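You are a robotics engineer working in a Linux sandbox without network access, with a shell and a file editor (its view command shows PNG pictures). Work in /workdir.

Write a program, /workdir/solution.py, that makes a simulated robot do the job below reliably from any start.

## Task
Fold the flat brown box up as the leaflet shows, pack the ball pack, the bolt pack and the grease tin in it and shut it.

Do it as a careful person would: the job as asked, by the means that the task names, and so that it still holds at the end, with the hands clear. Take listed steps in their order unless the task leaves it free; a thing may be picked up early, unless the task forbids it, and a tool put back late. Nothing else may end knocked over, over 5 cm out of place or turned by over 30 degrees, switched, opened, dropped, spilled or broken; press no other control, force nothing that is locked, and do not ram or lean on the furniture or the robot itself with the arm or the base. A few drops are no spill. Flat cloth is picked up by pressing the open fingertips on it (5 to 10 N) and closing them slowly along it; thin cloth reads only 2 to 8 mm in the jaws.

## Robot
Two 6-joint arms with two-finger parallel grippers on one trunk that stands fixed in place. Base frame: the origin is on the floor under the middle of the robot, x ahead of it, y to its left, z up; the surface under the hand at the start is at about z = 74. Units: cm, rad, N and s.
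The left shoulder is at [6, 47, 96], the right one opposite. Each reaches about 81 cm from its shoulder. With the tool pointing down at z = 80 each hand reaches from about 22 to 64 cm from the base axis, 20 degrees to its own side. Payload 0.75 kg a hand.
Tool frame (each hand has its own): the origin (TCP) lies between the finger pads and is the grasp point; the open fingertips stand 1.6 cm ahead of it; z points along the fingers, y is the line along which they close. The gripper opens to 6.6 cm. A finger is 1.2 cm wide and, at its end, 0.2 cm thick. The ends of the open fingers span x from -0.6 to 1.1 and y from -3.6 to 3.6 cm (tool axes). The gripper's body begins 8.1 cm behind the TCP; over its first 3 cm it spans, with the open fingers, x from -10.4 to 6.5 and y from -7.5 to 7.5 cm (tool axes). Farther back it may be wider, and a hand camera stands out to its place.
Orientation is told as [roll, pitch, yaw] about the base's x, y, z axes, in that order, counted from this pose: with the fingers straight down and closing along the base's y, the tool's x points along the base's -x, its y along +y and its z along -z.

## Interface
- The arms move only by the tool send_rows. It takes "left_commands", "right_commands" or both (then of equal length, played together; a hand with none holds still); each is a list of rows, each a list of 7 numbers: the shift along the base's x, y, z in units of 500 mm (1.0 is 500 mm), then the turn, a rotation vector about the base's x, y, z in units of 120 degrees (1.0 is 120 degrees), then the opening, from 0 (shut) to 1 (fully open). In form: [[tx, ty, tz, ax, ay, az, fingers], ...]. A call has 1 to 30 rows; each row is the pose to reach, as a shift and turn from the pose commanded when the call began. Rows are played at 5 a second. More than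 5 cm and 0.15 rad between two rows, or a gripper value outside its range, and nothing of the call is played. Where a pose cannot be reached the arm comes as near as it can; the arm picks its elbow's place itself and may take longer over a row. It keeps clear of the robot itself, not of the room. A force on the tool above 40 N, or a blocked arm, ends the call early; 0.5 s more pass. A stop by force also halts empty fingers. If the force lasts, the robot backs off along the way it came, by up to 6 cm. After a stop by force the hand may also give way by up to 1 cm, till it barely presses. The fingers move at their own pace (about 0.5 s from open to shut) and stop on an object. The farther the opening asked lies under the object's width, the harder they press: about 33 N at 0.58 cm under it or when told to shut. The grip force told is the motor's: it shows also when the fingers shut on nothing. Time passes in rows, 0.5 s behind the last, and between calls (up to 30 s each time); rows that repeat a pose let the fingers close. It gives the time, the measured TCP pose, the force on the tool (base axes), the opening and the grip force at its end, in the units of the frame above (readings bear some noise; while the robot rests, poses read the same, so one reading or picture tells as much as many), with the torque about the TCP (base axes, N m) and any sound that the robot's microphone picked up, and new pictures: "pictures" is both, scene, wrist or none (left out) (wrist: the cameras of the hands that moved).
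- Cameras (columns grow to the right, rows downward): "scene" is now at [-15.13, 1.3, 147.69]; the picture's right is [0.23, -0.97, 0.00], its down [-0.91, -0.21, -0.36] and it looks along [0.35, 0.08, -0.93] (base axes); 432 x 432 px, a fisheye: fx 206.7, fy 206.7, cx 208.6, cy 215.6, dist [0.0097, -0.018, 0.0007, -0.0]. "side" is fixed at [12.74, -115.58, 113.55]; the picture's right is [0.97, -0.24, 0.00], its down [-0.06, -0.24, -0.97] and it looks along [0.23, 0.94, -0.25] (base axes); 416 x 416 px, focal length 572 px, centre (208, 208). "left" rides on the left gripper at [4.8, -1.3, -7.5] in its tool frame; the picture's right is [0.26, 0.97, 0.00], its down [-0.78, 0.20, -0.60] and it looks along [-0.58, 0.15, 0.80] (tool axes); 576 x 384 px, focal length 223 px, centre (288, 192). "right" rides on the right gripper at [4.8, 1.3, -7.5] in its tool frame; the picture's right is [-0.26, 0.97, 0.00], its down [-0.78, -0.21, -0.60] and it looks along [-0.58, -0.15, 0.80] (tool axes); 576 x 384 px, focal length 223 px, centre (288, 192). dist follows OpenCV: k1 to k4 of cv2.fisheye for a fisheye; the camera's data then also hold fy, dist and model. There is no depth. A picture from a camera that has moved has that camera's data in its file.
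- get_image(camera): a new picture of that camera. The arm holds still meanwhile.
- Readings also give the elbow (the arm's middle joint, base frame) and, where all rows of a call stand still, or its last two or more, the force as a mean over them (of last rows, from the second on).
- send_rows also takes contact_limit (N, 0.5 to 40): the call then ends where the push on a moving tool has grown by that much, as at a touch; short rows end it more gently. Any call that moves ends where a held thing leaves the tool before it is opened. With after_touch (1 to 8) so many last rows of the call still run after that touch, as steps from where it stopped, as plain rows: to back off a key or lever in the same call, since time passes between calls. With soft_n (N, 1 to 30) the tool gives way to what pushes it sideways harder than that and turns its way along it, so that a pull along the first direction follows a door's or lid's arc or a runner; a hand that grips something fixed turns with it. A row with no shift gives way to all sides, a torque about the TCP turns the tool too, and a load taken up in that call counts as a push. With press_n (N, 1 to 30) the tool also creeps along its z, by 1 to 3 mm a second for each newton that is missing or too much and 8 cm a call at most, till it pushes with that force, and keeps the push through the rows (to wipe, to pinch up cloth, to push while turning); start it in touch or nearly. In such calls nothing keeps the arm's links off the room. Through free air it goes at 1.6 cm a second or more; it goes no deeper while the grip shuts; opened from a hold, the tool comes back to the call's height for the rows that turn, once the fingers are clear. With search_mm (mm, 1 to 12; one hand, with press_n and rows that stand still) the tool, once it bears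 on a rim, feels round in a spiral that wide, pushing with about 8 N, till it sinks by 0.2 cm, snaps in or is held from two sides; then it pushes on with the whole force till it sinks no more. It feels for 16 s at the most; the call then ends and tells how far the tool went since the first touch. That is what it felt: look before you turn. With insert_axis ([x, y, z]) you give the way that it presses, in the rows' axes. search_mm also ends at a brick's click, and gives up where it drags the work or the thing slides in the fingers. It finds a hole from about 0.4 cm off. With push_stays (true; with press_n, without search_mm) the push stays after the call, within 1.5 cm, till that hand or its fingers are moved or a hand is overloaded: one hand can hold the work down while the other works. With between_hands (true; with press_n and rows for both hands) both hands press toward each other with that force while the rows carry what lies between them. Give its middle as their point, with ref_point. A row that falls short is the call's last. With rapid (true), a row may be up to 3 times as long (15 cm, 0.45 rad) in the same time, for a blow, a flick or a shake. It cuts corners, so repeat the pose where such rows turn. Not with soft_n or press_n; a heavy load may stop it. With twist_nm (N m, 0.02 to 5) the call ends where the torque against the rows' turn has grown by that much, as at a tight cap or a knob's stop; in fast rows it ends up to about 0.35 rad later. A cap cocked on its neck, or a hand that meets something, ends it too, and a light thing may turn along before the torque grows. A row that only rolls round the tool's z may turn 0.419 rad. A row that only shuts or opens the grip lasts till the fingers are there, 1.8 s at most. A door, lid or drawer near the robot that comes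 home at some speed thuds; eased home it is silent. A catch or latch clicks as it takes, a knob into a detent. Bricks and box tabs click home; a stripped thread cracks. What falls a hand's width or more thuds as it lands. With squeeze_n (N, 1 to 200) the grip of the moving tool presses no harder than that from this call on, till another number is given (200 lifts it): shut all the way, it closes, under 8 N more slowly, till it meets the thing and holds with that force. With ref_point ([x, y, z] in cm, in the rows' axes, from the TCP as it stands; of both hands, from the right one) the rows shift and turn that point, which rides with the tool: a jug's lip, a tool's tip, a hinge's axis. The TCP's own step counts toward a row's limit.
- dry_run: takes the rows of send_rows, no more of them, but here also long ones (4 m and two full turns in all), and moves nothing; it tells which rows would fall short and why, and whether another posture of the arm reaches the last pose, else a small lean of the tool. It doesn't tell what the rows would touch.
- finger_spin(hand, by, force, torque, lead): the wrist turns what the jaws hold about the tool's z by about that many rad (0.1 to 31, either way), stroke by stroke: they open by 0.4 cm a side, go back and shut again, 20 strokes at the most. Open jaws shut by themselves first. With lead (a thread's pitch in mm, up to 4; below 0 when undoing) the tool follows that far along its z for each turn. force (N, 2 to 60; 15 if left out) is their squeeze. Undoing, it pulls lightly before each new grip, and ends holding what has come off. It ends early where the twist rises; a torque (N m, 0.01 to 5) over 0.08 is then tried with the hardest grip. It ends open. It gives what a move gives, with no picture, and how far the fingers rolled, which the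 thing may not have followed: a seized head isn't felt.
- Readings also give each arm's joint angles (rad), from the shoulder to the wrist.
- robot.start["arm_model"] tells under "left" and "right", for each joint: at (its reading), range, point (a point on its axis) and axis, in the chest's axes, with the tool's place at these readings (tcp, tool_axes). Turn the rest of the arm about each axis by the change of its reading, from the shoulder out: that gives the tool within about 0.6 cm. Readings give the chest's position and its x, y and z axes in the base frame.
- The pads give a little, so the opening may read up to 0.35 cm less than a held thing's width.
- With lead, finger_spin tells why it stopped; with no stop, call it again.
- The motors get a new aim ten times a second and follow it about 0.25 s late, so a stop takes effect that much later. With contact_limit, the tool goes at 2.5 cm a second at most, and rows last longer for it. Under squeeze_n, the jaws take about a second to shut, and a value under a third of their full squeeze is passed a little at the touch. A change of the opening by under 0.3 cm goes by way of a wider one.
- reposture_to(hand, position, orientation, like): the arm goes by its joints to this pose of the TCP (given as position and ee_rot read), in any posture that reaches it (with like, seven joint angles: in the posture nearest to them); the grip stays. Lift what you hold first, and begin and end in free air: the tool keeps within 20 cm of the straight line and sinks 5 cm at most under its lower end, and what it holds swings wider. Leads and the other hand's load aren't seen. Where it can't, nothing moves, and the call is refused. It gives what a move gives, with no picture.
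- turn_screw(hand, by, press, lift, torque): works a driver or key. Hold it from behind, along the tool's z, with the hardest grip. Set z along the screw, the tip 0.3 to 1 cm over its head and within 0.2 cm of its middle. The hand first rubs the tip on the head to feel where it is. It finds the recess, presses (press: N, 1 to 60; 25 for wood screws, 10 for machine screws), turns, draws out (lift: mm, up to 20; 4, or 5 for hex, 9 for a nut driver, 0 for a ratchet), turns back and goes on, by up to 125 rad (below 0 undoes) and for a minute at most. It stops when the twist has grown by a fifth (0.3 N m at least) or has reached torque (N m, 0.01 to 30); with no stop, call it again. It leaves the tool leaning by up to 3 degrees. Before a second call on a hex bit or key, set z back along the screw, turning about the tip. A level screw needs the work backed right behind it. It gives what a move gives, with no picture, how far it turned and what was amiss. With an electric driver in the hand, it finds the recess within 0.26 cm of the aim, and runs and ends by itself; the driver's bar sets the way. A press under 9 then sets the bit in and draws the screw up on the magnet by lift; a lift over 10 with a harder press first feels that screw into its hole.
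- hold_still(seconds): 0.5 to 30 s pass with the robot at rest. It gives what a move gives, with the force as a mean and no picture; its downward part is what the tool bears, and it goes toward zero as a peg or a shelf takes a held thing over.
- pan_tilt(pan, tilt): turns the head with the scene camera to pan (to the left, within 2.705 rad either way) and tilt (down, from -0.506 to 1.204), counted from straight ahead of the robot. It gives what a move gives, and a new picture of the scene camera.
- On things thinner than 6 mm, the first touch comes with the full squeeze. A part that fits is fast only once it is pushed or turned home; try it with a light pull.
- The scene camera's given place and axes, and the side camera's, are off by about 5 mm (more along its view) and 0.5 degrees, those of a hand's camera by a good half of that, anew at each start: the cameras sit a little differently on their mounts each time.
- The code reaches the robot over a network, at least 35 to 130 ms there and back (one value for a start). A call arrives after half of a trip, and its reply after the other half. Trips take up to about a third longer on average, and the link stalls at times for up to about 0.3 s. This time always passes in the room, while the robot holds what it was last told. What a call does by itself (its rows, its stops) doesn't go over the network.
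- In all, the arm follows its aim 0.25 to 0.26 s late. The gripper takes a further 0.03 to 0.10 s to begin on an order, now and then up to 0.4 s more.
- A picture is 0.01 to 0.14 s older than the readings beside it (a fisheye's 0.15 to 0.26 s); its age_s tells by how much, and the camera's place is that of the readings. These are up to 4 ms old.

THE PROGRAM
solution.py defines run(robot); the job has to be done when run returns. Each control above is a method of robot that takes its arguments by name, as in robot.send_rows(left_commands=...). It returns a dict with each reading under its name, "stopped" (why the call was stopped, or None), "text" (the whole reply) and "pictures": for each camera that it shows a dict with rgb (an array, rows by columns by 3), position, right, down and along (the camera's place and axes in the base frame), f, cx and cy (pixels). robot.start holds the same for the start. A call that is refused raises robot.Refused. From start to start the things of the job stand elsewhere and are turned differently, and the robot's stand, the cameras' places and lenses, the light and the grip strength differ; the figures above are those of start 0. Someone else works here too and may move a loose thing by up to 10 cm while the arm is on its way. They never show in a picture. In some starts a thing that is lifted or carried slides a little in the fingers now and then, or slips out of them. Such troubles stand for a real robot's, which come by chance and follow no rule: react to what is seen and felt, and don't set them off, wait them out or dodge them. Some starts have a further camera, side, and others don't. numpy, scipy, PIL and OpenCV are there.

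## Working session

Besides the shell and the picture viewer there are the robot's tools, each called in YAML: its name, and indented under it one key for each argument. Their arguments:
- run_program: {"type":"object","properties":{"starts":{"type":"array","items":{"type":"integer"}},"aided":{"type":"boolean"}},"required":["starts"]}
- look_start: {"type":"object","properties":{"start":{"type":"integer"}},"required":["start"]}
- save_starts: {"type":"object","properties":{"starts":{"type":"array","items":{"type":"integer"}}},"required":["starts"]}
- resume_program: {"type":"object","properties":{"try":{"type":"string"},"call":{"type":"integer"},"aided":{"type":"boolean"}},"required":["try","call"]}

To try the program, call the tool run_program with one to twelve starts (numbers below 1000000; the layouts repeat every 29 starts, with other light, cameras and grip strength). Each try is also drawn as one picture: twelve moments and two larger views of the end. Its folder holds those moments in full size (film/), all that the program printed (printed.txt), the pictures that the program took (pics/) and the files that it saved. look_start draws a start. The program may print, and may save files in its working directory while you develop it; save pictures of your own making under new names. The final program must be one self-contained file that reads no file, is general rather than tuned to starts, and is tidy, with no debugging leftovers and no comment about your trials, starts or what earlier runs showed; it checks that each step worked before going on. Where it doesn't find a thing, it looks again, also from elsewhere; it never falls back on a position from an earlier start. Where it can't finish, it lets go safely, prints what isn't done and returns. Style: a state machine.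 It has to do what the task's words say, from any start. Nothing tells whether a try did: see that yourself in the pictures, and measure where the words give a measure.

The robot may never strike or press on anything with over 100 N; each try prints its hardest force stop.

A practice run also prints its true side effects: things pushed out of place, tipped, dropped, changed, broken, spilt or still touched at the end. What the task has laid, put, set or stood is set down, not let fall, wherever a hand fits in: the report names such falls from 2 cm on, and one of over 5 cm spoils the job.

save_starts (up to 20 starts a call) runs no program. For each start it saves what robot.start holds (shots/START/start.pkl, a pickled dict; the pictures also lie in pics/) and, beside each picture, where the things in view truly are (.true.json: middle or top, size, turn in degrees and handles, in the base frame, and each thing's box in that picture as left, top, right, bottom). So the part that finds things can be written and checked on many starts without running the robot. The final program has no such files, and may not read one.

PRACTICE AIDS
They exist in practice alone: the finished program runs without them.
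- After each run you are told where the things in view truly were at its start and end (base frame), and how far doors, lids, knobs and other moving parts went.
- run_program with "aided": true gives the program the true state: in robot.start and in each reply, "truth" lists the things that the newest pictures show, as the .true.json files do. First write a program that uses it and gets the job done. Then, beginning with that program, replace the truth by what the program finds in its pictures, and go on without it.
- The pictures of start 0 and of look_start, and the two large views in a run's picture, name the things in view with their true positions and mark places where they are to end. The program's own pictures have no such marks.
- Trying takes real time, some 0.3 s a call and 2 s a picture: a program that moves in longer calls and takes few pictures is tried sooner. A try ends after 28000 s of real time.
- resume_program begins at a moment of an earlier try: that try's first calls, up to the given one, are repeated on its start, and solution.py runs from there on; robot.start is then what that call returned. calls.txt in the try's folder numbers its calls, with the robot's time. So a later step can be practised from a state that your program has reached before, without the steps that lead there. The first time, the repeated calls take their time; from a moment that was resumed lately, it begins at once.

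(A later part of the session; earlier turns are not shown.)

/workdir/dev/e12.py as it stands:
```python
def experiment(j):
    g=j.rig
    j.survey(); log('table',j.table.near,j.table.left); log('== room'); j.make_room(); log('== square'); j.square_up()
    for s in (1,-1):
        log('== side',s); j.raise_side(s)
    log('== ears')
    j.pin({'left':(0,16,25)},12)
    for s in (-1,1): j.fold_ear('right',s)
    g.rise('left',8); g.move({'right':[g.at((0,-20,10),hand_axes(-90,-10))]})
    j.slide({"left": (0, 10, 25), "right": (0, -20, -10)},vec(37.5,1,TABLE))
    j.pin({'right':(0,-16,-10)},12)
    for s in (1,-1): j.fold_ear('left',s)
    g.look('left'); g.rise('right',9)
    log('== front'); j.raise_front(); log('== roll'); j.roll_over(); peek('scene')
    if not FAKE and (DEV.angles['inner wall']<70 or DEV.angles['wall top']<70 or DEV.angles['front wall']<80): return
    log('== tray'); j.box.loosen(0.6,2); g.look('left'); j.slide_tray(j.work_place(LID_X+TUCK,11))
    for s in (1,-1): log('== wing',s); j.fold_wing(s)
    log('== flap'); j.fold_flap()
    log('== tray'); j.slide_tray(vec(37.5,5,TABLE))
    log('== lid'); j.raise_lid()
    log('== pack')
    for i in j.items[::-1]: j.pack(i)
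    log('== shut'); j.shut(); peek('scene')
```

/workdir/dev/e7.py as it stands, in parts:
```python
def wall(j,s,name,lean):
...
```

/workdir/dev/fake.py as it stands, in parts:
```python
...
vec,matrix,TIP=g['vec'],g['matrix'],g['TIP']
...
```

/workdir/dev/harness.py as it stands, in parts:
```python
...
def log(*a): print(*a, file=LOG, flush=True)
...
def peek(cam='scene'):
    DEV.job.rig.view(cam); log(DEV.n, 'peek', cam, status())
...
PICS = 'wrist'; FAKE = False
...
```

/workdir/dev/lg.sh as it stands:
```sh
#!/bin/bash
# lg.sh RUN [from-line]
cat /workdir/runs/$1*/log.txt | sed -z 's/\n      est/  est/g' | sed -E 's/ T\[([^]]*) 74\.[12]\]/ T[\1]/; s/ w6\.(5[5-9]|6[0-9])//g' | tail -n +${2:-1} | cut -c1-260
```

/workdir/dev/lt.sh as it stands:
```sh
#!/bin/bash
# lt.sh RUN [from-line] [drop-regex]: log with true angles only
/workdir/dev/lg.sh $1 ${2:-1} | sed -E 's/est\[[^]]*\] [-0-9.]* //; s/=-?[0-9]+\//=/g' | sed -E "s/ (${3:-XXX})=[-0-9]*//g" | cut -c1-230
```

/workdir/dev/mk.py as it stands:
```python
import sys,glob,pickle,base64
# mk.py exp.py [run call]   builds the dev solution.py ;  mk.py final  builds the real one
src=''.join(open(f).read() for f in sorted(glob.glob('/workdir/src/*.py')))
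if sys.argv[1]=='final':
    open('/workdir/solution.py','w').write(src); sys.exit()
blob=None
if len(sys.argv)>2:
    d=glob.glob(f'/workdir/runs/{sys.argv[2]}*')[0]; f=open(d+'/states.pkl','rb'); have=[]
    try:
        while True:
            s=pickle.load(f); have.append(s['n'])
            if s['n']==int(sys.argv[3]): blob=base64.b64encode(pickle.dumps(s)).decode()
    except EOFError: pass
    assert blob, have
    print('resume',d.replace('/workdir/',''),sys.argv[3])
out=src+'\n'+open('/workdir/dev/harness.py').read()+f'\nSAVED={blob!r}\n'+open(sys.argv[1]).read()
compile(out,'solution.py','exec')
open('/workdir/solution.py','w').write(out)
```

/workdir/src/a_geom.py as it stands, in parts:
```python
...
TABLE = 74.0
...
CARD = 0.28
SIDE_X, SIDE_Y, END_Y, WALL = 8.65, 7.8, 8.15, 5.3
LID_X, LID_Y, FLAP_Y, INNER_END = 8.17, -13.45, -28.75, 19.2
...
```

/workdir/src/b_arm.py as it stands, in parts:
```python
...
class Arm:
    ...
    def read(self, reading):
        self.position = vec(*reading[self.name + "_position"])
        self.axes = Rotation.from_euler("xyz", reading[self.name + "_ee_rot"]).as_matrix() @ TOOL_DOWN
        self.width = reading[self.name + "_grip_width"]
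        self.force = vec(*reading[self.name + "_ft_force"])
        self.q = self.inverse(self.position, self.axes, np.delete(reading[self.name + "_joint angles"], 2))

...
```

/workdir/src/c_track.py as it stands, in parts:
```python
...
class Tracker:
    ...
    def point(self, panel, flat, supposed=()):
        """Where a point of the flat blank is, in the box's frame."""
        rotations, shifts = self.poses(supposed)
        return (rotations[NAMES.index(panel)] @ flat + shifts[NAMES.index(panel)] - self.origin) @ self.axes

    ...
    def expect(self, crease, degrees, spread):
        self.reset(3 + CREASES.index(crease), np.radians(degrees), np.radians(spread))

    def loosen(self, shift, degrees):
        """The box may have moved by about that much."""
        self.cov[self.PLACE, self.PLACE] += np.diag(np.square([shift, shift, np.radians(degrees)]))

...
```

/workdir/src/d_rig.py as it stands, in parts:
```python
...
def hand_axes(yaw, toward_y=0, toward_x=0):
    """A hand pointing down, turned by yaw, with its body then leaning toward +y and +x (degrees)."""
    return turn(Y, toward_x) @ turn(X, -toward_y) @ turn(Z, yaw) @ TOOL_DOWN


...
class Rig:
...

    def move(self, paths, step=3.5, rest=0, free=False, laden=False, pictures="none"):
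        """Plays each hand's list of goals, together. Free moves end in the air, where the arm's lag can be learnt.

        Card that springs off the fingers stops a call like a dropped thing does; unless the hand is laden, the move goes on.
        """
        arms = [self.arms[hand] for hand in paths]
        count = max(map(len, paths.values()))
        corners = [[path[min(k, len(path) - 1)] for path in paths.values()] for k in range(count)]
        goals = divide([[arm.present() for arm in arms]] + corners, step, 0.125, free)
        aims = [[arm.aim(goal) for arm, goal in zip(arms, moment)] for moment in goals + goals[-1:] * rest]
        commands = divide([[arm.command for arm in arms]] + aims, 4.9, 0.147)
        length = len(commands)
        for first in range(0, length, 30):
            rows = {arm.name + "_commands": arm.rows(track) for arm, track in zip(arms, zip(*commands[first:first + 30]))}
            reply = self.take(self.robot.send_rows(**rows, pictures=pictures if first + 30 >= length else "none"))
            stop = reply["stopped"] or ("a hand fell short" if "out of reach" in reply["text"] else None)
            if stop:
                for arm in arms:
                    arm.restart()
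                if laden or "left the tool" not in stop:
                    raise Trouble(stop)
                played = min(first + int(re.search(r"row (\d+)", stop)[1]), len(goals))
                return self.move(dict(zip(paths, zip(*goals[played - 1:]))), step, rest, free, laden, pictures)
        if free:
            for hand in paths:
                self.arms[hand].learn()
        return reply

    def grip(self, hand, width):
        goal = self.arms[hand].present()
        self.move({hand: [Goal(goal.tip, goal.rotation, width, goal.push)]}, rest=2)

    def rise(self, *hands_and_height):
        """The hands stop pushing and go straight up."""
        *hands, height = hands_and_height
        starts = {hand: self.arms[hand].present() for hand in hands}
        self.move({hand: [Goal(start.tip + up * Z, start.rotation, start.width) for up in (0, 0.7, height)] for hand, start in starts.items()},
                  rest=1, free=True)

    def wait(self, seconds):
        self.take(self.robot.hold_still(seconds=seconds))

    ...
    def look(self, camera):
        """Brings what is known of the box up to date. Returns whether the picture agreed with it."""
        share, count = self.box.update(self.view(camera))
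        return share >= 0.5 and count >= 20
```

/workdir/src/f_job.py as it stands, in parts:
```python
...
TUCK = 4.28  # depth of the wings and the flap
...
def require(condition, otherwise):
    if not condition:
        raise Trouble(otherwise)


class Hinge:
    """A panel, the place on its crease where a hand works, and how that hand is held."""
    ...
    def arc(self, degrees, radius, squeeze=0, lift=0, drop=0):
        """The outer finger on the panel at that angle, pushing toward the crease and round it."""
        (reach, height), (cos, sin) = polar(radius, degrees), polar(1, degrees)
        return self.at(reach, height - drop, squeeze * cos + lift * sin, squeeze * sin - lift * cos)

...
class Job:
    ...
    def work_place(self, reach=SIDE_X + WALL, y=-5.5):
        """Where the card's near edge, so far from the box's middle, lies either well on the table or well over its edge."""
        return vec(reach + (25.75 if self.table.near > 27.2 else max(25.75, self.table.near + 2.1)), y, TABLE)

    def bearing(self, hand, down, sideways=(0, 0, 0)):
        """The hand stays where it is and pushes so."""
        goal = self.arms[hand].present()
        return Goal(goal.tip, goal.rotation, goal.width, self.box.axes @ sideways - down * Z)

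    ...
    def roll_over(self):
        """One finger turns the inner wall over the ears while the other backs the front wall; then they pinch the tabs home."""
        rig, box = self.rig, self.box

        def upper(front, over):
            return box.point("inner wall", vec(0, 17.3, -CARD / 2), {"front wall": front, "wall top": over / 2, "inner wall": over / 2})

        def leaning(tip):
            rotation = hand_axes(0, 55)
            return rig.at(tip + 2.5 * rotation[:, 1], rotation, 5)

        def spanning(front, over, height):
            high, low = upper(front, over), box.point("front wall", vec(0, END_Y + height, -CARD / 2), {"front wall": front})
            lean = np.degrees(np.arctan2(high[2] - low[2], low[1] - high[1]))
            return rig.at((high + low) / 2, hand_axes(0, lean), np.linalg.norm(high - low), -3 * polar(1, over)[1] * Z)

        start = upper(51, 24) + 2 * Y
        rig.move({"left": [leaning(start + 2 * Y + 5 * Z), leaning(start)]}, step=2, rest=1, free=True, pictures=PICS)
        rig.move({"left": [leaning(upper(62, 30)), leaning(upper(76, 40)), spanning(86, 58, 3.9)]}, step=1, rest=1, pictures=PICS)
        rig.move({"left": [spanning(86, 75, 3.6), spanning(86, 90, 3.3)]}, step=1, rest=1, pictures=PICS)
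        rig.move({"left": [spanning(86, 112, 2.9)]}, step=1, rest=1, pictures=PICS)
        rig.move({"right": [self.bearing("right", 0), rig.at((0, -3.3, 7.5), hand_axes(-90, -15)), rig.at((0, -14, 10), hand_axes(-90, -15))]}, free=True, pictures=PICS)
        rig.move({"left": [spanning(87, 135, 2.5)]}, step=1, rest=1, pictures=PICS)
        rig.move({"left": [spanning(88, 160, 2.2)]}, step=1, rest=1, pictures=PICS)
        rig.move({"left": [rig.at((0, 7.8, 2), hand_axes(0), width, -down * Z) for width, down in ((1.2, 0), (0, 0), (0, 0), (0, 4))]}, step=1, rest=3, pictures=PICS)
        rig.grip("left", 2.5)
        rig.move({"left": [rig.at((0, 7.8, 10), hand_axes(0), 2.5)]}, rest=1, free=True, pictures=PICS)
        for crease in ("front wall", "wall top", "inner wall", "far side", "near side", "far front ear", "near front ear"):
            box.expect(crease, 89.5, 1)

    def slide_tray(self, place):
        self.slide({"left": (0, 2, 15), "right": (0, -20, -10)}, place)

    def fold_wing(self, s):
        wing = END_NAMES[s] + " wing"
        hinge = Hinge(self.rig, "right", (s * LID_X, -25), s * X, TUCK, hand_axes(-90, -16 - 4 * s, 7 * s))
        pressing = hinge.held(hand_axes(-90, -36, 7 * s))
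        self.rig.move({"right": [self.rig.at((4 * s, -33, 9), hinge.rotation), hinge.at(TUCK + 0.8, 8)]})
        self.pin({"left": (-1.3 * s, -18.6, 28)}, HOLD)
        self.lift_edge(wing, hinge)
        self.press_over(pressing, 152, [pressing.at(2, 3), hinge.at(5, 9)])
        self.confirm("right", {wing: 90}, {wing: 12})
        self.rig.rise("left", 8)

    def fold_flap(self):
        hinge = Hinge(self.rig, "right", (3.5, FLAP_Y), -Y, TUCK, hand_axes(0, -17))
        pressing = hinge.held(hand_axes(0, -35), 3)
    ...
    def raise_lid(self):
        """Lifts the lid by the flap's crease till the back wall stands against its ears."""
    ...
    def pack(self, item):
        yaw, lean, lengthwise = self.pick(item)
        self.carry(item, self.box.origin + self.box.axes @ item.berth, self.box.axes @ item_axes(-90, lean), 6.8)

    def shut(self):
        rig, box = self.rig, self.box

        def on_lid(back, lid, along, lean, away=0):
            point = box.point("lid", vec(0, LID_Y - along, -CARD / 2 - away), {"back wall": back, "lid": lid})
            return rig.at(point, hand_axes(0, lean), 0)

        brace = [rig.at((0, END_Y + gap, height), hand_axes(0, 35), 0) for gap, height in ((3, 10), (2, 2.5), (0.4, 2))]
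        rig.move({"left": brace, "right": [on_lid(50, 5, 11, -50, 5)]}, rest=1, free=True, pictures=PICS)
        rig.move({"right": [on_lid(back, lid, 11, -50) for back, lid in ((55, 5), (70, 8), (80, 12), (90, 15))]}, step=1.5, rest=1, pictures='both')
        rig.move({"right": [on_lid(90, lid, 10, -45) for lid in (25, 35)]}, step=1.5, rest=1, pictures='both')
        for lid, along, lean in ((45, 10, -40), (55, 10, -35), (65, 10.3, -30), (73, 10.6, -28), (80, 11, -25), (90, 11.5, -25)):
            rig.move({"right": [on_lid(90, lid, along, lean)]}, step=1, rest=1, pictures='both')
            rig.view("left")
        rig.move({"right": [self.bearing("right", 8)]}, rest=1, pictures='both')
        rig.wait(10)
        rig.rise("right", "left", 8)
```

resume_program:
  try: "runs/029_start2"
  call: 192
  aided: true

```text
start 2: the program ran to its end; ended at 375 s after 10 calls; force stops 1, the hardest at 40 N; side effects: none; picture: runs/032_start2/film.png
truly, at the start (base frame, cm): flat brown box middle [40.1, -5.7, 74.1], turned -174.0 degrees; ball pack middle [46.1, 25.2, 75.0], turned -84.0 degrees; flat brown box inside top [40.1, -5.9, 74.3], turned -174.0 degrees; bolt pack middle [58.5, 23.0, 75.0], turned -61.0 degrees; grease tin middle [33.4, 19.5, 75.0], turned -3.0 degrees; flat brown box right side middle [28.9, -6.8, 74.1], turned to -0.0 degrees (shut 90.0, open 0.0); flat brown box right front ear middle [27.8, 3.9, 74.1], turned to -0.0 degrees (shut 90.0, open 0.0); flat brown box right back ear middle [29.9, -17.5, 74.1], turned to 0.0 degrees (shut 90.0, open 0.0); flat brown box front wall middle [39.1, 5.1, 74.1], turned to -0.0 degrees (shut 90.0, open 0.0); flat brown box back wall middle [41.2, -16.5, 74.1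], turned to -0.0 degrees (shut 90.0, open 0.0); flat brown box wall top middle [38.8, 8.1, 74.1], turned to -0.0 degrees (shut 90.0, open 0.0); flat brown box inner wall middle [38.5, 11.0, 74.1], turned to -0.0 degrees (shut 90.0, open 0.0); flat brown box right lid wing middle [32.1, -28.1, 74.1], turned to 0.0 degrees (shut 90.0, open 0.0); flat brown box left side middle [51.4, -4.6, 74.1], turned to -0.0 degrees (shut 90.0, open 0.0); flat brown box lid middle [42.2, -26.7, 74.1], turned to 0.0 degrees (shut 90.0, open 0.0); flat brown box left front ear middle [50.3, 6.1, 74.1], turned to -0.0 degrees (shut 90.0, open 0.0)
truly, at the end (base frame, cm): flat brown box middle [37.9, 0.2, 74.1], turned -177.0 degrees; ball pack middle [38.6, 27.1, 75.0], turned -88.0 degrees; flat brown box inside top [37.9, 0.0, 74.3], turned -177.0 degrees; bolt pack middle [53.5, 29.0, 75.0], turned -89.0 degrees; grease tin middle [30.3, 28.6, 75.0], turned -1.0 degrees; flat brown box front wall middle [37.5, 8.4, 76.8], turned to 89.6 degrees (shut 90.0, open 0.0); flat brown box inner wall middle [37.5, 7.7, 77.0], turned to 102.7 degrees (shut 90.0, open 0.0); flat brown box wall top middle [37.5, 8.1, 79.5], turned to 76.3 degrees (shut 90.0, open 0.0); flat brown box left front ear middle [43.2, 8.3, 76.8], turned to 89.6 degrees (shut 90.0, open 0.0); flat brown box right front ear middle [31.8, 7.8, 76.8], turned to 89.6 degrees (shut 90.0, open 0.0); flat brown box left side middle [46.5, 0.6, 76.8], turned to 90.0 degrees (shut 90.0, open 0.0); flat brown box right side middle [29.2, -0.2, 76.8], turned to 90.0 degrees (shut 90.0, open 0.0); flat brown box back wall middle [38.4, -10.6, 74.1], turned to -0.0 degrees (shut 90.0, open 0.0); flat brown box left back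 ear middle [44.0, -7.6, 76.8], turned to 85.3 degrees (shut 90.0, open 0.0); flat brown box right back ear middle [32.5, -8.2, 76.8], turned to 84.2 degrees (shut 90.0, open 0.0); flat brown box lid middle [38.8, -20.9, 74.1], turned to -0.0 degrees (shut 90.0, open 0.0)
truly, parts that move: flat brown box right side turns from 90 (shut) to 0 (open) degrees: -0 at the start, -0 to 90 on the way, 90 at the end; flat brown box right front ear turns from 90 (shut) to 0 (open) degrees: -0 at the start, -0 to 89.6 on the way, 89.6 at the end; flat brown box right back ear turns from 90 (shut) to 0 (open) degrees: 0 at the start, 0 to 84.8 on the way, 84.2 at the end; flat brown box front wall turns from 90 (shut) to 0 (open) degrees: -0 at the start, -0 to 90 on the way, 89.6 at the end; flat brown box back wall turns from 90 (shut) to 0 (open) degrees: -0 at the start, -1.3 to 0.4 on the way, -0 at the end; flat brown box wall top turns from 90 (shut) to 0 (open) degrees: -0 at the start, -0 to 93.9 on the way, 76.3 at the end; flat brown box inner wall turns from 90 (shut) to 0 (open) degrees: -0 at the start, -0 to 108.6 on the way, 102.7 at the end; flat brown box right lid wing turns from 90 (shut) to 0 (open) degrees: 0 at the start, 0 to 0 on the way, 0 at the end
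```

```bash
cd /workdir; dev/lt.sh 032 1 'FBE|NBE|FS|NS|FFE|NFE' | uniq
```

```text
193   ! stopped in row 6 (left hand): the held thing left the tool; the commanded pose is now the measured one
194   ! stopped in row 2 (left hand): the held thing left the tool; the commanded pose is now the measured one
195 t=366 |l [-0.17 6.89 1.34] d[-0.17 0.11 0.04] e0.6 F[-5 5 1] w3.11
196 t=368 |l [-0.11 7.79 1.26] d[-0.11 -0.01 -0.04] e0.2 F[4 -5 -0] w0.83  T[37.9 0.0 74.3] 3 tilt1 FW=90 WT=72 IW=109
197 t=369 |l [-0.11 7.81 1.27] d[-0.11 0.01 -0.03] e0.2 F[4 -5 0] w0.83  T[37.9 0.0 74.3] 3 tilt1 FW=90 WT=72 IW=108
24.1
198 t=370 |l [-0.16 7.92 1.05] d[-0.16 0.12 0.05] e0.4 F[-1 1 12] w0.83  T[37.9 0.1] 3 FW=90 WT=73 IW=108
24.1
199 t=371 |l [-0.15 7.92 1.04] d[-0.15 0.12 0.24] e0.2 F[-0 -1 18] w0.83  T[37.9 0.1] 3 FW=90 WT=73 IW=107
24.2
200 t=373 |l [-0.15 7.92 1.03] d[-0.15 0.12 0.43] e0.2 F[-1 -0 24] w0.83  T[37.9 0.1] 3 FW=90 WT=74 IW=106
24.7
201 t=374 |l [-0.13 7.92 1.00] d[-0.13 0.12 0.50] e0.2 F[-2 0 27] w0.83  T[37.9 0.1] 3 FW=90 WT=76 IW=105
24.6
202   ! stops so far: 1, the hardest at 40 N
202   ! stopped in row 2 (left hand): the force on the tool passed its limit at 40 N (the readings are from after the stop); the commanded pose is now the measured one
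202 STOP stopped in row 2 (left hand): the force on the tool passed its limit at 40 N (the readings are from after the stop); the commanded pose is now the measured one
202 t=375 |l [-0.30 8.21 0.27] d[0.00 0.00 0.00] e0.0 F[-2 1 3] w1.60  T[37.9 0.2] 3 FW=90 WT=76 IW=103
Traceback (most recent call last):
  File "solution.py", line 1283, in run
    try: experiment(j)
         ~~~~~~~~~~^^^
  File "solution.py", line 1303, in experiment
    g.move({'left':[at(7.0,8.6,1.0)]},rest=2,pictures=PICS)
    ~~~~~~^^^^^^^^^^^^^^^^^^^^^^^^^^^^^^^^^^^^^^^^^^^^^^^^^
  File "solution.py", line 1244, in move
    try: return _move(self, paths, *a, **k)
                ~~~~~^^^^^^^^^^^^^^^^^^^^^^
  File "solution.py", line 668, in move
    raise Trouble(stop)
<run_path>.Trouble: stopped in row 2 (left hand): the force on the tool passed its limit at 40 N (the readings are from after the stop); the commanded pose is now the measured one

END 202 t=375 T[37.9 0.2] 3 FW=90 WT=76 IW=103
```

```bash
cd /workdir; python3 - <<'E'
p='src/d_rig.py'; s=open(p).read()
s=s.replace('''laden=False, pictures="none"):''','''laden=False, pictures="none", **options):''')
s=s.replace('''**rows, pictures''','''**rows, **options, pictures''')
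s=s.replace("step, rest, free, laden, pictures)","step, rest, free, laden, pictures, **options)")
open(p,'w').write(s)
E
cat > dev/e15.py <<'E'
def experiment(j):
    g=j.rig
    def at(inner,outer,z,down=0,lean=0,w=None): return g.at((0,(inner+outer)/2,z),hand_axes(0,lean),outer-inner if w is None else w,-down*Z)
    g.move({'left':[at(5.0,8.5,2.3,0,5),at(5.0,8.45,1.6),at(5.1,8.45,1.4)]},step=0.8,rest=1)
    g.move({'left':[at(5.8,8.35,1.4),at(6.5,8.35,1.4),at(7.3,8.3,1.4,w=0)]},rest=3,pictures=PICS)
    r=g.move({'left':[at(7.3,8.3,1.4,w=0)]},rest=3,pictures=PICS,squeeze_n=9); log(r['left_finger_force'])
    for z,f in ((1.2,4),(1.0,8),(0.8,12),(0.7,16)):
        r=g.move({'left':[at(7.3,8.3,z,f,w=0)]},rest=2,pictures=PICS); log(r['left_finger_force'])
    g.move({'left':[j.bearing('left',0)]},rest=1,pictures=PICS)
    g.move({'left':[at(7.0,8.6,1.0)]},rest=2,pictures=PICS,squeeze_n=200)
    g.move({'left':[at(6.0,9.5,1.0),at(6,9.5,8)]},rest=1,free=True,pictures=PICS)
    def top(z,down): return g.at((0,7.75,z),hand_axes(-90),0,-down*Z)
    g.move({'left':[top(8.5,0),top(6.5,0)]},rest=1,free=True)
    for f in (5,15):
        g.move({'left':[top(5.6,f)]},rest=2,step=0.5,pictures=PICS)
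    g.move({'left':[top(5.7,0),top(8,0)]},rest=1,free=True,pictures=PICS)
E
python3 dev/mk.py dev/e15.py 029_start2 192
```

```text
resume runs/029_start2 192
```

resume_program:
  try: "runs/029_start2"
  call: 192
  aided: true

```text
start 2: the program ran to its end; ended at 383 s after 14 calls; force stops 0; side effects: none; picture: runs/033_start2/film.png
truly, at the start (base frame, cm): flat brown box middle [40.1, -5.7, 74.1], turned -174.0 degrees; ball pack middle [46.1, 25.2, 75.0], turned -84.0 degrees; flat brown box inside top [40.1, -5.9, 74.3], turned -174.0 degrees; bolt pack middle [58.5, 23.0, 75.0], turned -61.0 degrees; grease tin middle [33.4, 19.5, 75.0], turned -3.0 degrees; flat brown box right side middle [28.9, -6.8, 74.1], turned to -0.0 degrees (shut 90.0, open 0.0); flat brown box right front ear middle [27.8, 3.9, 74.1], turned to -0.0 degrees (shut 90.0, open 0.0); flat brown box right back ear middle [29.9, -17.5, 74.1], turned to 0.0 degrees (shut 90.0, open 0.0); flat brown box front wall middle [39.1, 5.1, 74.1], turned to -0.0 degrees (shut 90.0, open 0.0); flat brown box back wall middle [41.2, -16.5, 74.1], turned to -0.0 degrees (shut 90.0, open 0.0); flat brown box wall top middle [38.8, 8.1, 74.1], turned to -0.0 degrees (shut 90.0, open 0.0); flat brown box inner wall middle [38.5, 11.0, 74.1], turned to -0.0 degrees (shut 90.0, open 0.0); flat brown box right lid wing middle [32.1, -28.1, 74.1], turned to 0.0 degrees (shut 90.0, open 0.0); flat brown box left side middle [51.4, -4.6, 74.1], turned to -0.0 degrees (shut 90.0, open 0.0); flat brown box lid middle [42.2, -26.7, 74.1], turned to 0.0 degrees (shut 90.0, open 0.0); flat brown box left front ear middle [50.3, 6.1, 74.1], turned to -0.0 degrees (shut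 90.0, open 0.0)
truly, at the end (base frame, cm): flat brown box middle [37.6, 0.5, 74.2], turned -178.0 degrees; ball pack middle [38.6, 27.1, 75.0], turned -88.0 degrees; flat brown box inside top [37.7, 0.3, 74.3], turned -178.0 degrees; bolt pack middle [53.5, 29.0, 75.0], turned -89.0 degrees; grease tin middle [30.3, 28.6, 75.0], turned -1.0 degrees; flat brown box wall top middle [37.3, 8.3, 79.5], turned to 85.5 degrees (shut 90.0, open 0.0); flat brown box inner wall middle [37.4, 7.9, 76.9], turned to 93.7 degrees (shut 90.0, open 0.0); flat brown box front wall middle [37.3, 8.7, 76.8], turned to 89.5 degrees (shut 90.0, open 0.0); flat brown box left front ear middle [43.1, 8.5, 76.8], turned to 89.6 degrees (shut 90.0, open 0.0); flat brown box right front ear middle [31.6, 8.1, 76.8], turned to 89.6 degrees (shut 90.0, open 0.0); flat brown box back wall middle [38.1, -10.3, 74.2], turned to -0.1 degrees (shut 90.0, open 0.0); flat brown box left back ear middle [43.7, -7.4, 76.8], turned to 85.4 degrees (shut 90.0, open 0.0); flat brown box lid middle [38.5, -20.6, 74.1], turned to 0.1 degrees (shut 90.0, open 0.0); flat brown box left side middle [46.3, 0.8, 76.8], turned to 90.0 degrees (shut 90.0, open 0.0); flat brown box right side middle [29.0, 0.1, 76.8], turned to 90.0 degrees (shut 90.0, open 0.0); flat brown box right back ear middle [32.2, -7.9, 76.8], turned to 84.2 degrees (shut 90.0, open 0.0)
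truly, parts that move: flat brown box right side turns from 90 (shut) to 0 (open) degrees: -0 at the start, -0 to 90 on the way, 90 at the end; flat brown box right front ear turns from 90 (shut) to 0 (open) degrees: -0 at the start, -0 to 90 on the way, 89.6 at the end; flat brown box right back ear turns from 90 (shut) to 0 (open) degrees: 0 at the start, 0 to 84.8 on the way, 84.2 at the end; flat brown box front wall turns from 90 (shut) to 0 (open) degrees: -0 at the start, -0 to 90.5 on the way, 89.5 at the end; flat brown box back wall turns from 90 (shut) to 0 (open) degrees: -0 at the start, -2.2 to 0.7 on the way, -0.1 at the end; flat brown box wall top turns from 90 (shut) to 0 (open) degrees: -0 at the start, -0 to 94.2 on the way, 85.5 at the end; flat brown box inner wall turns from 90 (shut) to 0 (open) degrees: -0 at the start, -0 to 107.3 on the way, 93.7 at the end; flat brown box right lid wing turns from 90 (shut) to 0 (open) degrees: 0 at the start, 0 to 0 on the way, 0 at the end
```

```bash
cd /workdir; dev/lt.sh 033 1 'FBE|NBE|FS|NS|FFE|NFE' | uniq | head -30
```

```text
193 t=363 |l [-0.15 7.04 1.21] d[-0.15 0.27 -0.19] e0.7 F[-3 2 1] w3.15
194 t=365 |l [-0.10 7.76 1.45] d[-0.10 -0.04 0.05] e0.4 F[3 -5 -4] w0.84  T[37.9 0.0 75.0] 2 tilt1 FW=90 WT=73 IW=107
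195 t=367 |l [-0.10 7.78 1.47] d[-0.10 -0.02 0.07] e0.4 F[3 -4 -4] w0.87  T[37.9 0.0 75.0] 2 tilt1 FW=90 WT=73 IW=107
11.2
196 t=368 |l [-0.26 8.05 0.86] d[-0.26 0.25 -0.34] e0.8 F[2 -2 2] w0.87  T[37.7 0.3 74.4] 2 tilt1 FW=90 WT=74 IW=106
11.3
197 t=369 |l [-0.27 8.20 0.41] d[-0.27 0.40 -0.59] e1.0 F[0 -1 6] w0.87  T[37.7 0.4] 2 FW=90 WT=75 IW=105
11.8
198 t=370 |l [-0.26 8.20 0.39] d[-0.26 0.40 -0.41] e1.0 F[1 -2 12] w0.87  T[37.7 0.4] 2 FW=90 WT=76 IW=104
11.2
199 t=372 |l [-0.27 8.18 0.39] d[-0.27 0.38 -0.31] e0.9 F[2 -2 15] w0.91  T[37.7 0.4] 2 FW=90 WT=79 IW=101
11.4
200 t=373 |l [-0.28 8.18 0.39] d[-0.28 0.38 -0.31] e0.9 F[-3 4 2] w0.88  T[37.7 0.4] 2 FW=90 WT=80 IW=100
201 t=374 |l [-0.21 8.13 0.79] d[-0.21 0.33 -0.21] e0.8 F[1 -3 -2] w1.59  T[37.7 0.4] 2 FW=90 WT=80 IW=100
202 t=375 |l [-0.04 7.91 7.99] d[-0.04 0.16 -0.01] e0.5 F[1 1 -3] w3.47  T[37.7 0.4] 2 FW=90 WT=80 IW=100
203 t=379 |l [0.11 7.64 6.57] d[0.11 -0.11 0.07] e0.4 F[1 -1 2] w0.04
204   ! heard: click, click
204 t=381 |l [-0.04 7.81 5.65] d[-0.04 0.06 0.05] e0.4 F[2 -2 11] w0.04  T[37.7 0.4] 2 FW=90 WT=81 IW=98
205 t=382 |l [-0.04 7.81 5.61] d[-0.04 0.06 0.01] e0.3 F[3 -2 16] w0.04  T[37.7 0.4] 2 FW=90 WT=85 IW=94
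206 t=383 |l [-0.04 7.78 7.98] d[-0.04 0.03 -0.02] e0.6 F[1 -1 -3] w0.04  T[37.6 0.5] 2 FW=90 WT=86 IW=94
END 206 t=383 T[37.6 0.5] 2 FW=90 WT=86 IW=94
```

```bash
cd /workdir; python3 - <<'E'
p='src/f_job.py'; s=open(p).read()
a=s.index("        start = upper(51, 24) + 2 * Y"); b=s.index("    def slide_tray")
s=s[:a]+'''        start = upper(51, 24) + 2 * Y
        rig.move({"left": [leaning(start + 2 * Y + 5 * Z), leaning(start)]}, step=2, rest=1, free=True, pictures=PICS)
        rig.move({"left": [leaning(upper(62, 30)), leaning(upper(76, 40)), spanning(86, 58, 3.9)]}, step=1, rest=1, pictures=PICS)
        rig.move({"left": [spanning(86, 75, 3.6), spanning(86, 90, 3.3), spanning(86, 112, 2.9)]}, step=0.6, rest=1, pictures=PICS)
        rig.move({"right": [self.bearing("right", 0), rig.at((0, -3.3, 7.5), hand_axes(-90, -15)), rig.at((0, -14, 10), hand_axes(-90, -15))]}, free=True)
        rig.move({"left": [spanning(87, 135, 2.5)]}, step=0.6, rest=1, pictures=PICS)

    def lock_tabs(self):
        """Pinches the inner wall upright, wipes it down so that its tabs enter their slots, and presses them home from above."""
        rig = self.rig

        def astride(inner, outer, height, width=None, down=0):
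            return rig.at((0, (inner + outer) / 2, height), hand_axes(0), outer - inner if width is None else width, -down * Z)

        def on_top(height, down=0):
            return rig.at((0, 7.75, height), hand_axes(-90), 0, -down * Z)

        rig.move({"left": [astride(5.0, 8.45, height) for height in (2.3, 1.6, 1.3)]}, step=0.8, rest=1)
        rig.move({"left": [astride(5.8, 8.35, 1.3), astride(6.5, 8.35, 1.3), astride(7.3, 8.3, 1.3, 0)]}, rest=3, pictures=PICS)
        require(self.arms["left"].width < 1.15, "the inner wall doesn't go upright")
        heard = rig.move({"left": [astride(7.3, 8.3, 1.3 - down / 25, 0, down) for down in (0, 0, 0, 4, 8, 12, 16, 16, 16, 16, 8, 0)]}, squeeze_n=7, pictures=PICS)["text"]
        rig.move({"left": [astride(7.0, 8.6, 1.0), astride(5.5, 10.5, 1.0)]}, rest=1, squeeze_n=200, pictures=PICS)
        rig.move({"left": [astride(5.5, 10.5, 8), on_top(8.5), on_top(6.5)]}, rest=1, free=True)
        heard += rig.move({"left": [on_top(5.6, down) for down in (0, 5, 10, 15, 20, 20, 20, 10, 0)]}, step=0.5, pictures=PICS)["text"]
        rig.rise("left", 5)
        require("click" in heard, "the tabs didn't click home")
        for crease in ("front wall", "wall top", "inner wall", "far side", "near side", "far front ear", "near front ear"):
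            self.box.expect(crease, 89.5, 1)

'''+s[b:]
s=s.replace('''"""One finger turns the inner wall over the ears while the other backs the front wall; then they pinch the tabs home."""''','''"""One finger turns the inner wall over the ears while the other backs the front wall."""''')
open(p,'w').write(s)
p='dev/e12.py'; s=open(p).read()
s=s.replace("j.roll_over(); peek('scene')","j.roll_over(); j.lock_tabs()"); open(p,'w').write(s)
E
cat > dev/e16.py <<'E'
def experiment(j):
    g=j.rig
    j.lock_tabs()
    log('== tray'); j.box.loosen(0.6,2); g.look('left'); j.slide_tray(j.work_place(LID_X+TUCK,11))
    for s in (1,-1): log('== wing',s); j.fold_wing(s)
    log('== flap'); j.fold_flap()
    log('== tray'); j.slide_tray(vec(37.5,5,TABLE))
    log('== lid'); j.raise_lid()
    log('== pack')
    for i in j.items[::-1]: j.pack(i)
E
python3 dev/mk.py dev/e16.py 029_start2 192; python3 dev/fake.py 2 | tail -3
```

```text
resume runs/029_start2 192
WARN 315 left box lid=1.4
WARN 316 left box lid=1.4 left box flap=0.7
END 332 t=264 est[37.5 5.0] 0.0 T[38.0 0.0 74.1] 3 FS=90/90 NS=90/89 FFE=90/90 NFE=90/89 FBE=85/86 NBE=85/85 FW=90/87 WT=90/82 IW=90/45 BW=52/0 lid=5/-0 FW=90/0 NW=90/0 flap=98/0
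```

resume_program:
  try: "runs/029_start2"
  call: 192
  aided: true

```text
start 2: the program ran to its end; ended at 653 s after 162 calls; force stops 0; side effects: none; picture: runs/034_start2/film.png
truly, at the start (base frame, cm): flat brown box middle [40.1, -5.7, 74.1], turned -174.0 degrees; ball pack middle [46.1, 25.2, 75.0], turned -84.0 degrees; flat brown box inside top [40.1, -5.9, 74.3], turned -174.0 degrees; bolt pack middle [58.5, 23.0, 75.0], turned -61.0 degrees; grease tin middle [33.4, 19.5, 75.0], turned -3.0 degrees; flat brown box right side middle [28.9, -6.8, 74.1], turned to -0.0 degrees (shut 90.0, open 0.0); flat brown box right front ear middle [27.8, 3.9, 74.1], turned to -0.0 degrees (shut 90.0, open 0.0); flat brown box right back ear middle [29.9, -17.5, 74.1], turned to 0.0 degrees (shut 90.0, open 0.0); flat brown box front wall middle [39.1, 5.1, 74.1], turned to -0.0 degrees (shut 90.0, open 0.0); flat brown box back wall middle [41.2, -16.5, 74.1], turned to -0.0 degrees (shut 90.0, open 0.0); flat brown box wall top middle [38.8, 8.1, 74.1], turned to -0.0 degrees (shut 90.0, open 0.0); flat brown box inner wall middle [38.5, 11.0, 74.1], turned to -0.0 degrees (shut 90.0, open 0.0); flat brown box right lid wing middle [32.1, -28.1, 74.1], turned to 0.0 degrees (shut 90.0, open 0.0); flat brown box left side middle [51.4, -4.6, 74.1], turned to -0.0 degrees (shut 90.0, open 0.0); flat brown box lid middle [42.2, -26.7, 74.1], turned to 0.0 degrees (shut 90.0, open 0.0); flat brown box left front ear middle [50.3, 6.1, 74.1], turned to -0.0 degrees (shut 90.0, open 0.0)
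truly, at the end (base frame, cm): flat brown box middle [37.6, 5.4, 74.1], turned -179.0 degrees; ball pack middle [34.5, 8.0, 75.3], turned -88.0 degrees; flat brown box inside top [37.6, 5.2, 74.3], turned -179.0 degrees; bolt pack middle [40.5, 8.3, 75.3], turned -89.0 degrees; grease tin middle [37.6, 1.8, 75.3], turned -1.0 degrees; flat brown box wall top middle [37.4, 13.2, 79.5], turned to 88.8 degrees (shut 90.0, open 0.0); flat brown box inner wall middle [37.4, 12.9, 76.9], turned to 90.4 degrees (shut 90.0, open 0.0); flat brown box right side middle [28.9, 5.2, 76.8], turned to 89.8 degrees (shut 90.0, open 0.0); flat brown box right front ear middle [31.7, 13.1, 76.8], turned to 89.6 degrees (shut 90.0, open 0.0); flat brown box front wall middle [37.4, 13.6, 76.8], turned to 89.5 degrees (shut 90.0, open 0.0); flat brown box left front ear middle [43.1, 13.4, 76.8], turned to 89.6 degrees (shut 90.0, open 0.0); flat brown box right back ear middle [32.1, -2.9, 76.8], turned to 84.0 degrees (shut 90.0, open 0.0); flat brown box left side middle [46.2, 5.6, 76.8], turned to 89.8 degrees (shut 90.0, open 0.0); flat brown box left back ear middle [43.5, -2.5, 76.8], turned to 85.2 degrees (shut 90.0, open 0.0); flat brown box back wall middle [37.9, -5.4, 74.1], turned to 0.0 degrees (shut 90.0, open 0.0); flat brown box lid flap middle [38.3, -22.9, 76.4], turned to 100.5 degrees (shut 90.0, open 0.0)
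truly, parts that move: flat brown box right side turns from 90 (shut) to 0 (open) degrees: -0 at the start, -0 to 90 on the way, 89.8 at the end; flat brown box right front ear turns from 90 (shut) to 0 (open) degrees: -0 at the start, -0 to 89.6 on the way, 89.6 at the end; flat brown box right back ear turns from 90 (shut) to 0 (open) degrees: 0 at the start, 0 to 84.8 on the way, 84 at the end; flat brown box front wall turns from 90 (shut) to 0 (open) degrees: -0 at the start, -0 to 90 on the way, 89.5 at the end; flat brown box back wall turns from 90 (shut) to 0 (open) degrees: -0 at the start, -0.1 to 0.1 on the way, 0 at the end; flat brown box wall top turns from 90 (shut) to 0 (open) degrees: -0 at the start, -0 to 95.8 on the way, 88.8 at the end; flat brown box inner wall turns from 90 (shut) to 0 (open) degrees: -0 at the start, -0 to 109.4 on the way, 90.4 at the end; flat brown box right lid wing turns from 90 (shut) to 0 (open) degrees: 0 at the start, 0 to 152.1 on the way, 90.7 at the end
```

```bash
cd /workdir; dev/lt.sh 034 1 'FBE|NBE|FS|NS|FFE|NFE' | uniq | sed -E '/== tray/,$s/ FW=(89|90) WT=[0-9]+ IW=[0-9]+//' | grep -E 'T\[|==|short|angle|favours|!|Trouble|item' | cut -c1-200
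```

```text
194 t=364 |l [0.01 7.70 1.71] d[0.01 -0.10 0.41] e0.6 F[4 -5 -2] w0.83  T[38.0 -0.1] 2 FW=90 WT=71 IW=109
195   ! heard: click, click
195 t=368 |l [-0.28 8.33 0.86] d[-0.28 0.53 -0.44] e1.3 F[-1 -0 -4] w0.89  T[37.7 0.5 74.6] 2 tilt1 FW=90 WT=82 IW=98
196 t=369 |l [-0.08 7.96 1.02] d[-0.08 -0.04 0.02] e0.4 F[3 -6 -3] w5.02  T[37.7 0.6] 2 FW=90 WT=82 IW=98
198 t=376 |l [-0.16 7.67 5.57] d[-0.16 -0.08 -0.03] e0.3 F[-2 -0 8] w0.01  T[37.8 0.5] 2 FW=90 WT=89 IW=90
== tray
200 see left 0.97/109 T[37.8 0.5] 2
202 see left 0.95/59 T[37.8 0.5] 2
203 see right 0.97/59 T[37.8 0.5] 2
207 see left 0.97/116 T[39.5 9.3] 2
208 see right 0.99/81 T[39.5 9.3] 2
209 see scene 0.99/298 T[39.5 9.3] 2
211 see left 0.92/56 T[39.5 9.3] 2
212 see right 0.93/55 T[39.5 9.3] 2
216 see left 0.98/120 T[39.8 10.7] 1
217 see right 1.00/75 T[39.8 10.7] 1
218 see scene 0.99/294 T[39.8 10.7] 1
== wing 1
221 see left 1.00/56 T[39.8 10.7] 1
224 see right 1.00/44 T[39.8 10.7] 1
held 0.2 T[40.1 10.5] 0 FW=25
230 see right 0.98/45 T[40.1 10.5] 0 FW=6
held 0.21428571428571427 T[40.2 10.5] -1 FW=34
236 see right 1.00/46 T[40.2 10.5] -1 FW=12
held 0.7857142857142857 T[40.2 10.5] -1 FW=41
242 see right 1.00/47 T[40.2 10.5] -1 FW=17
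held 0.7142857142857143 T[40.2 10.5] -1 FW=40
247 t=447 |r [1.79 -25.10 1.92] d[-0.38 -0.10 -0.51] e1.6 F[4 1 3] |l [-1.42 -18.41 0.46] d[-0.13 0.01 -0.06] e1.4 F[-0 1 22]  T[40.3 10.4] -1 FW=160
short [-8.9 -8.6 -7.1 -6.7 -6.5 -6.2 -6.0] 0.0
favours 0.9727272727272728
256 see right 1.00/93 T[40.3 10.4] -1 FW=94
== wing -1
260 see left 1.00/58 T[40.3 10.3] -1 FW=94
263 see right 0.97/39 T[40.3 10.3] -1 FW=94
held 0.5 T[39.7 10.6] 2 FW=94 NW=27
269 see right 0.68/25 T[39.7 10.6] 2 FW=94 NW=8
held 0.5714285714285714 T[39.6 10.6] 2 FW=94 NW=30
274 t=494 |r [-2.12 -24.98 2.50] d[0.06 0.02 0.07] e0.4 F[-5 -1 7] |l [1.86 -18.29 0.46] d[0.78 0.24 -0.06] e1.4 F[1 1 21] w6.54  T[39.6 10.6] 2 FW=94 N
short [2.8 1.4 0.8 0.1 -0.3 -0.6 -0.8 -0.8] 8.07624278135327
favours 0.9705882352941176
284 see right 1.00/34 T[39.6 10.6] 2 FW=94 NW=91
== flap
288 see left 1.00/35 T[39.6 10.6] 2 FW=94 NW=91
291 see right 0.97/34 T[39.6 10.6] 2 FW=94 NW=91
held 0.5 T[38.8 10.9] 4 FW=94 NW=91 flap=44
297 see right 0.83/30 T[38.8 10.9] 4 FW=94 NW=91 flap=18
held 0.6666666666666666 T[38.8 10.9] 4 FW=94 NW=91 flap=59
302 t=543 |r [3.06 -24.44 1.58] d[-0.44 0.11 -0.36] e1.0 F[-2 -2 6] w2.92 |l [-0.86 -20.12 0.51] d[0.01 0.24 -0.08] e1.3 F[-4 6 23]  T[38.8 10.9] 4 FW=94
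short [-4.4 -4.7 -4.2 -3.6 -2.7 -2.3 -2.1] 0.0
favours 0.9690721649484536
311 see right 1.00/57 T[38.8 10.9] 4 FW=94 NW=91 flap=101
== tray
314 see left 0.99/78 T[38.8 10.7] 4 FW=94 NW=91 flap=101
315 see right 0.91/39 T[38.8 10.7] 4 FW=94 NW=91 flap=101
319 see left 0.99/129 T[37.6 5.3] 1 FW=94 NW=91 flap=101
320 see right 0.99/66 T[37.6 5.3] 1 FW=94 NW=91 flap=101
321 see scene 0.96/296 T[37.6 5.3] 1 FW=94 NW=91 flap=101
== lid
323 see right 1.00/74 T[37.6 5.3] 1 FW=94 NW=91 flap=101
325 t=583 |r [-0.50 -21.29 12.78] d[-0.50 0.95 0.05] e1.0 F[-0 -1 -4] w6.54  T[37.6 5.4] 1 FW=94 NW=91 flap=100
326 t=585 |r [-0.19 -14.50 18.04] d[-0.19 0.25 0.04] e0.1 F[-3 -4 -0] w6.54  T[37.6 5.4] 1 FW=94 NW=91 flap=100
327 t=588 |r [-0.34 -2.60 20.18] d[-0.34 0.25 -0.13] e0.5 F[-5 -6 -0] w6.54  T[37.6 5.4] 1 FW=94 NW=91 flap=100
329 t=599 |r [0.02 -27.42 19.94] d[0.02 0.03 0.05] e0.2 F[4 3 -2] w6.54  T[37.6 5.4] 1 FW=94 NW=91 flap=100
== pack
332 item grease tin [30.3 28.8] 0.0 [30.3 28.6 75.0] -1.0
340 item bolt pack [53.4 29.2] -90.0 [53.5 29.0 75.0] -89.0
348 item ball pack [38.5 27.3] -90.0 [38.6 27.1 75.0] -88.0
END 354 t=653 T[37.6 5.4] 1 BW=0 lid=0 FW=94 NW=91 flap=100
```

```bash
cd /workdir; dev/lt.sh 034 1 'FBE|NBE|FS|NS|FFE|NFE|WT|IW|FW|NW' | sed -n '/== lid/,$p' | head -22 | cut -c1-170; ls runs/034_start2/pics | tail -22 | grep png | tr '\n' ' '
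```

```text
== lid
322 t=577 |l [-0.10 1.91 1.76] d[-0.10 -0.09 -0.02] e0.2 F[-0 -1 2] w0.02 |r [-0.02 -26.65 2.29] d[-0.02 -0.06 -0.04] e0.1 F[2 1 2] w6.54
323 see right 1.00/74 T[37.6 5.3] 1 flap=101
324 t=579 |l [-0.08 2.10 0.23] d[-0.12 0.10 -0.05] e0.3 F[1 -4 16] w0.02 |r [0.03 -26.40 1.21] d[0.03 -0.01 -0.01] e0.4 F[-4 -2 1] w6.54
325 t=583 |r [-0.50 -21.29 12.78] d[-0.50 0.95 0.05] e1.0 F[-0 -1 -4] w6.54  T[37.6 5.4] 1 flap=100
326 t=585 |r [-0.19 -14.50 18.04] d[-0.19 0.25 0.04] e0.1 F[-3 -4 -0] w6.54  T[37.6 5.4] 1 flap=100
327 t=588 |r [-0.34 -2.60 20.18] d[-0.34 0.25 -0.13] e0.5 F[-5 -6 -0] w6.54  T[37.6 5.4] 1 flap=100
329 t=599 |r [0.02 -27.42 19.94] d[0.02 0.03 0.05] e0.2 F[4 3 -2] w6.54  T[37.6 5.4] 1 flap=100
330 t=601 |l [0.22 2.06 10.23] d[0.18 0.06 -0.05] e0.3 F[-0 -0 -3] w0.02
== pack
331 t=606 |l [-6.68 23.27 4.64] d[0.02 -0.13 0.14] e0.4 F[-0 -1 2]
332 item grease tin [30.3 28.8] 0.0 [30.3 28.6 75.0] -1.0
333 t=607 |l [-6.75 23.42 0.68] d[0.05 0.02 0.08] e0.3 F[2 0 1]
334 t=609 |l [-6.82 23.47 0.61] d[-0.02 0.07 0.01] e0.5 F[1 0 3] w5.19
335 t=614 |l [0.05 -3.34 7.25] d[0.05 0.16 -0.15] e0.3 F[-4 8 1] w5.19
336 t=616 |l [-0.03 -3.47 0.91] d[-0.03 0.03 0.03] e0.2 F[1 -2 6] w5.19
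337 t=618 |l [-0.18 -3.41 0.65] d[-0.18 0.09 -0.23] e0.5 F[0 0 2]
338 t=620 |l [-0.01 -3.60 9.82] d[-0.01 -0.10 0.14] e0.2 F[0 1 -4]
339 t=623 |l [16.22 23.37 4.56] d[-0.02 0.28 0.06] e0.5 F[1 -0 2]
340 item bolt pack [53.4 29.2] -90.0 [53.5 29.0 75.0] -89.0
341 t=625 |l [16.25 23.20 0.59] d[-0.10 -0.19 -0.01] e0.4 F[1 1 2]
342 t=626 |l [16.11 23.30 0.47] d[-0.24 -0.09 -0.13] e0.5 F[-5 2 4] w3.27
364_left.png 365_right.png 366_scene.png 368_right.png 370_right.png 371_right.png 372_right.png 374_right.png 378_left.png 386_left.png 395_left.png 
```

```bash
cd /workdir
cat > dev/e17.py <<'E'
def experiment(j):
    g=j.rig; box=j.box
    for c,a in (('back wall',0),('lid',0)): box.expect(c,a,0.5)
    holding=[g.at((0,-3.5,2.3+h),hand_axes(-90,20),0,-d*Z) for h,d in ((9,0),(1.5,0),(0,0),(0,10))]
    def on_flap(lid,lean,width,above=0):
        p=box.point('flap',vec(0,FLAP_Y-2.2+0*above,0),{'back wall':lid,'flap':100+lean-10-lid})
        return g.at(p+above*Z,hand_axes(0,lean),width)
    g.move({'left':holding[:2],'right':[on_flap(0,10,4,8),on_flap(0,10,4,4)]},rest=1,free=True)
    g.move({'left':holding[2:],'right':[on_flap(0,10,4)]},step=1,rest=1)
    g.grip('right',0)
    g.move({'right':[on_flap(a,10+a/2,0) for a in range(4,37,4)]},step=1,rest=1,pictures=PICS)
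    g.wait(4)
    g.move({'right':[on_flap(a,10+a/2,0) for a in range(32,15,-4)]},step=1,rest=1,pictures=PICS)
    g.grip('right',4)
    g.move({'right':[on_flap(16,18,4,5)]},rest=1,free=True,pictures=PICS)
    length=-FLAP_Y-END_Y+CARD/2
    behind=Hinge(g,'right',(0,-END_Y),-Y,length,hand_axes(0,-35))
    g.move({'right':[behind.at(length+3,13),behind.at(length+1.5,3)]},rest=1,free=True,pictures=PICS)
    g.move({'right':[behind.arc(d,r,0,1.5) for d,r in ((9,20.3),(18,19.6),(30,19.3),(42,19),(52,18.6),(60,18.6))]},step=1.5,rest=1,pictures=PICS)
    g.move({'right':[behind.arc(d,18.6,0,1.5) for d in (70,80,90,96)]},step=1.5,rest=1,pictures='both')
    g.wait(6)
    g.move({'right':[behind.arc(d,18.6) for d in (90,80,70,60,50)]+[behind.at(17,16),behind.at(22,18)]},step=2,rest=1,free=True,pictures=PICS)
    for c,a in (('back wall',52),('lid',5)): box.expect(c,a,5)
    g.rise('left',10); peek('scene')
    log('== shut'); j.shut(); g.wait(5); peek('scene')
E
python3 dev/mk.py dev/e17.py 034 354; python3 dev/fake.py 2 | tail -22 | cut -c1-150
```

```text
resume runs/034_start2 354
WARN 365 gap=0.2
WARN 367 gap=0.2
== shut
WARN 371 right box lid=1.2 right box flap=0.2
WARN 372 right box flap=1.1
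END 389 t=85 est[37.6 5.5] 1.1 T[37.6 5.4 74.1] 1 FS=91/90 NS=90/90 FFE=90/90 NFE=89/90 FBE=84/85 NBE=85/84 FW=89/90 WT=90/89 IW=90/90 BW=52/0 lid=5/0
```

```bash
cd /workdir; sed -i 's/hand_axes(-90,20),0,-d/hand_axes(-90,38),0,-d/' dev/e17.py; sed -i 's/on_lid(50, 5, 11, -50, 5)/on_lid(50, 5, 12.5, -55, 5)/; s/on_lid(back, lid, 11, -50)/on_lid(back, lid, 12.5, -58)/; s/on_lid(90, lid, 10, -45) for lid in (25, 35)/on_lid(90, lid, 12, -50) for lid in (25, 35)/; s/((45, 10, -40), (55, 10, -35), (65, 10.3, -30), (73, 10.6, -28), (80, 11, -25), (90, 11.5, -25))/((45, 12, -42), (55, 12, -35), (65, 12.2, -30), (73, 12.4, -28), (80, 12.6, -25), (90, 12.8, -25))/' src/f_job.py; python3 dev/mk.py dev/e17.py 034 354; python3 dev/fake.py 2 | tail -22 | cut -c1-150
```

```text
resume runs/034_start2 354
WARN 356 left box inner wall=1.2
WARN 357 left box inner wall=1.2
WARN 358 left box inner wall=1.2
WARN 360 left box inner wall=1.2
WARN 361 left box inner wall=1.2
WARN 362 left box inner wall=1.2
WARN 363 left box inner wall=1.2
WARN 364 left box inner wall=1.2
WARN 365 left box inner wall=1.2 gap=0.5
WARN 367 gap=0.5 left box inner wall=1.2
WARN 368 left box inner wall=1.2
== shut
WARN 371 right box flap=0.1 right box lid=0.3
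WARN 372 right box flap=1.4
WARN 383 gap=1.6
WARN 385 gap=1.6
WARN 387 gap=1.6 right reach=58.8
END 389 t=86 est[37.6 5.5] 1.1 T[37.6 5.4 74.1] 1 FS=91/90 NS=90/90 FFE=90/90 NFE=89/90 FBE=84/85 NBE=85/84 FW=89/90 WT=90/89 IW=90/90 BW=52/0 lid=5/0
```

```bash
cd /workdir; sed -i 's/hand_axes(-90,38),0,-d/hand_axes(0,22),0,-d/' dev/e17.py; sed -i 's/((45, 12, -42), (55, 12, -35), (65, 12.2, -30), (73, 12.4, -28), (80, 12.6, -25), (90, 12.8, -25))/((45, 11.5, -42), (55, 11.3, -35), (65, 11.3, -30), (73, 11.3, -28), (80, 11.5, -27), (90, 11.8, -27))/' src/f_job.py; python3 dev/mk.py dev/e17.py 034 354; python3 dev/fake.py 2 | tail -22 | cut -c1-150
```

```text
resume runs/034_start2 354
== shut
WARN 371 right box flap=0.1 right box lid=0.3
WARN 372 right box flap=1.4
END 389 t=85 est[37.6 5.5] 1.1 T[37.6 5.4 74.1] 1 FS=91/90 NS=90/90 FFE=90/90 NFE=89/90 FBE=84/85 NBE=85/84 FW=89/90 WT=90/89 IW=90/90 BW=52/0 lid=5/0
```

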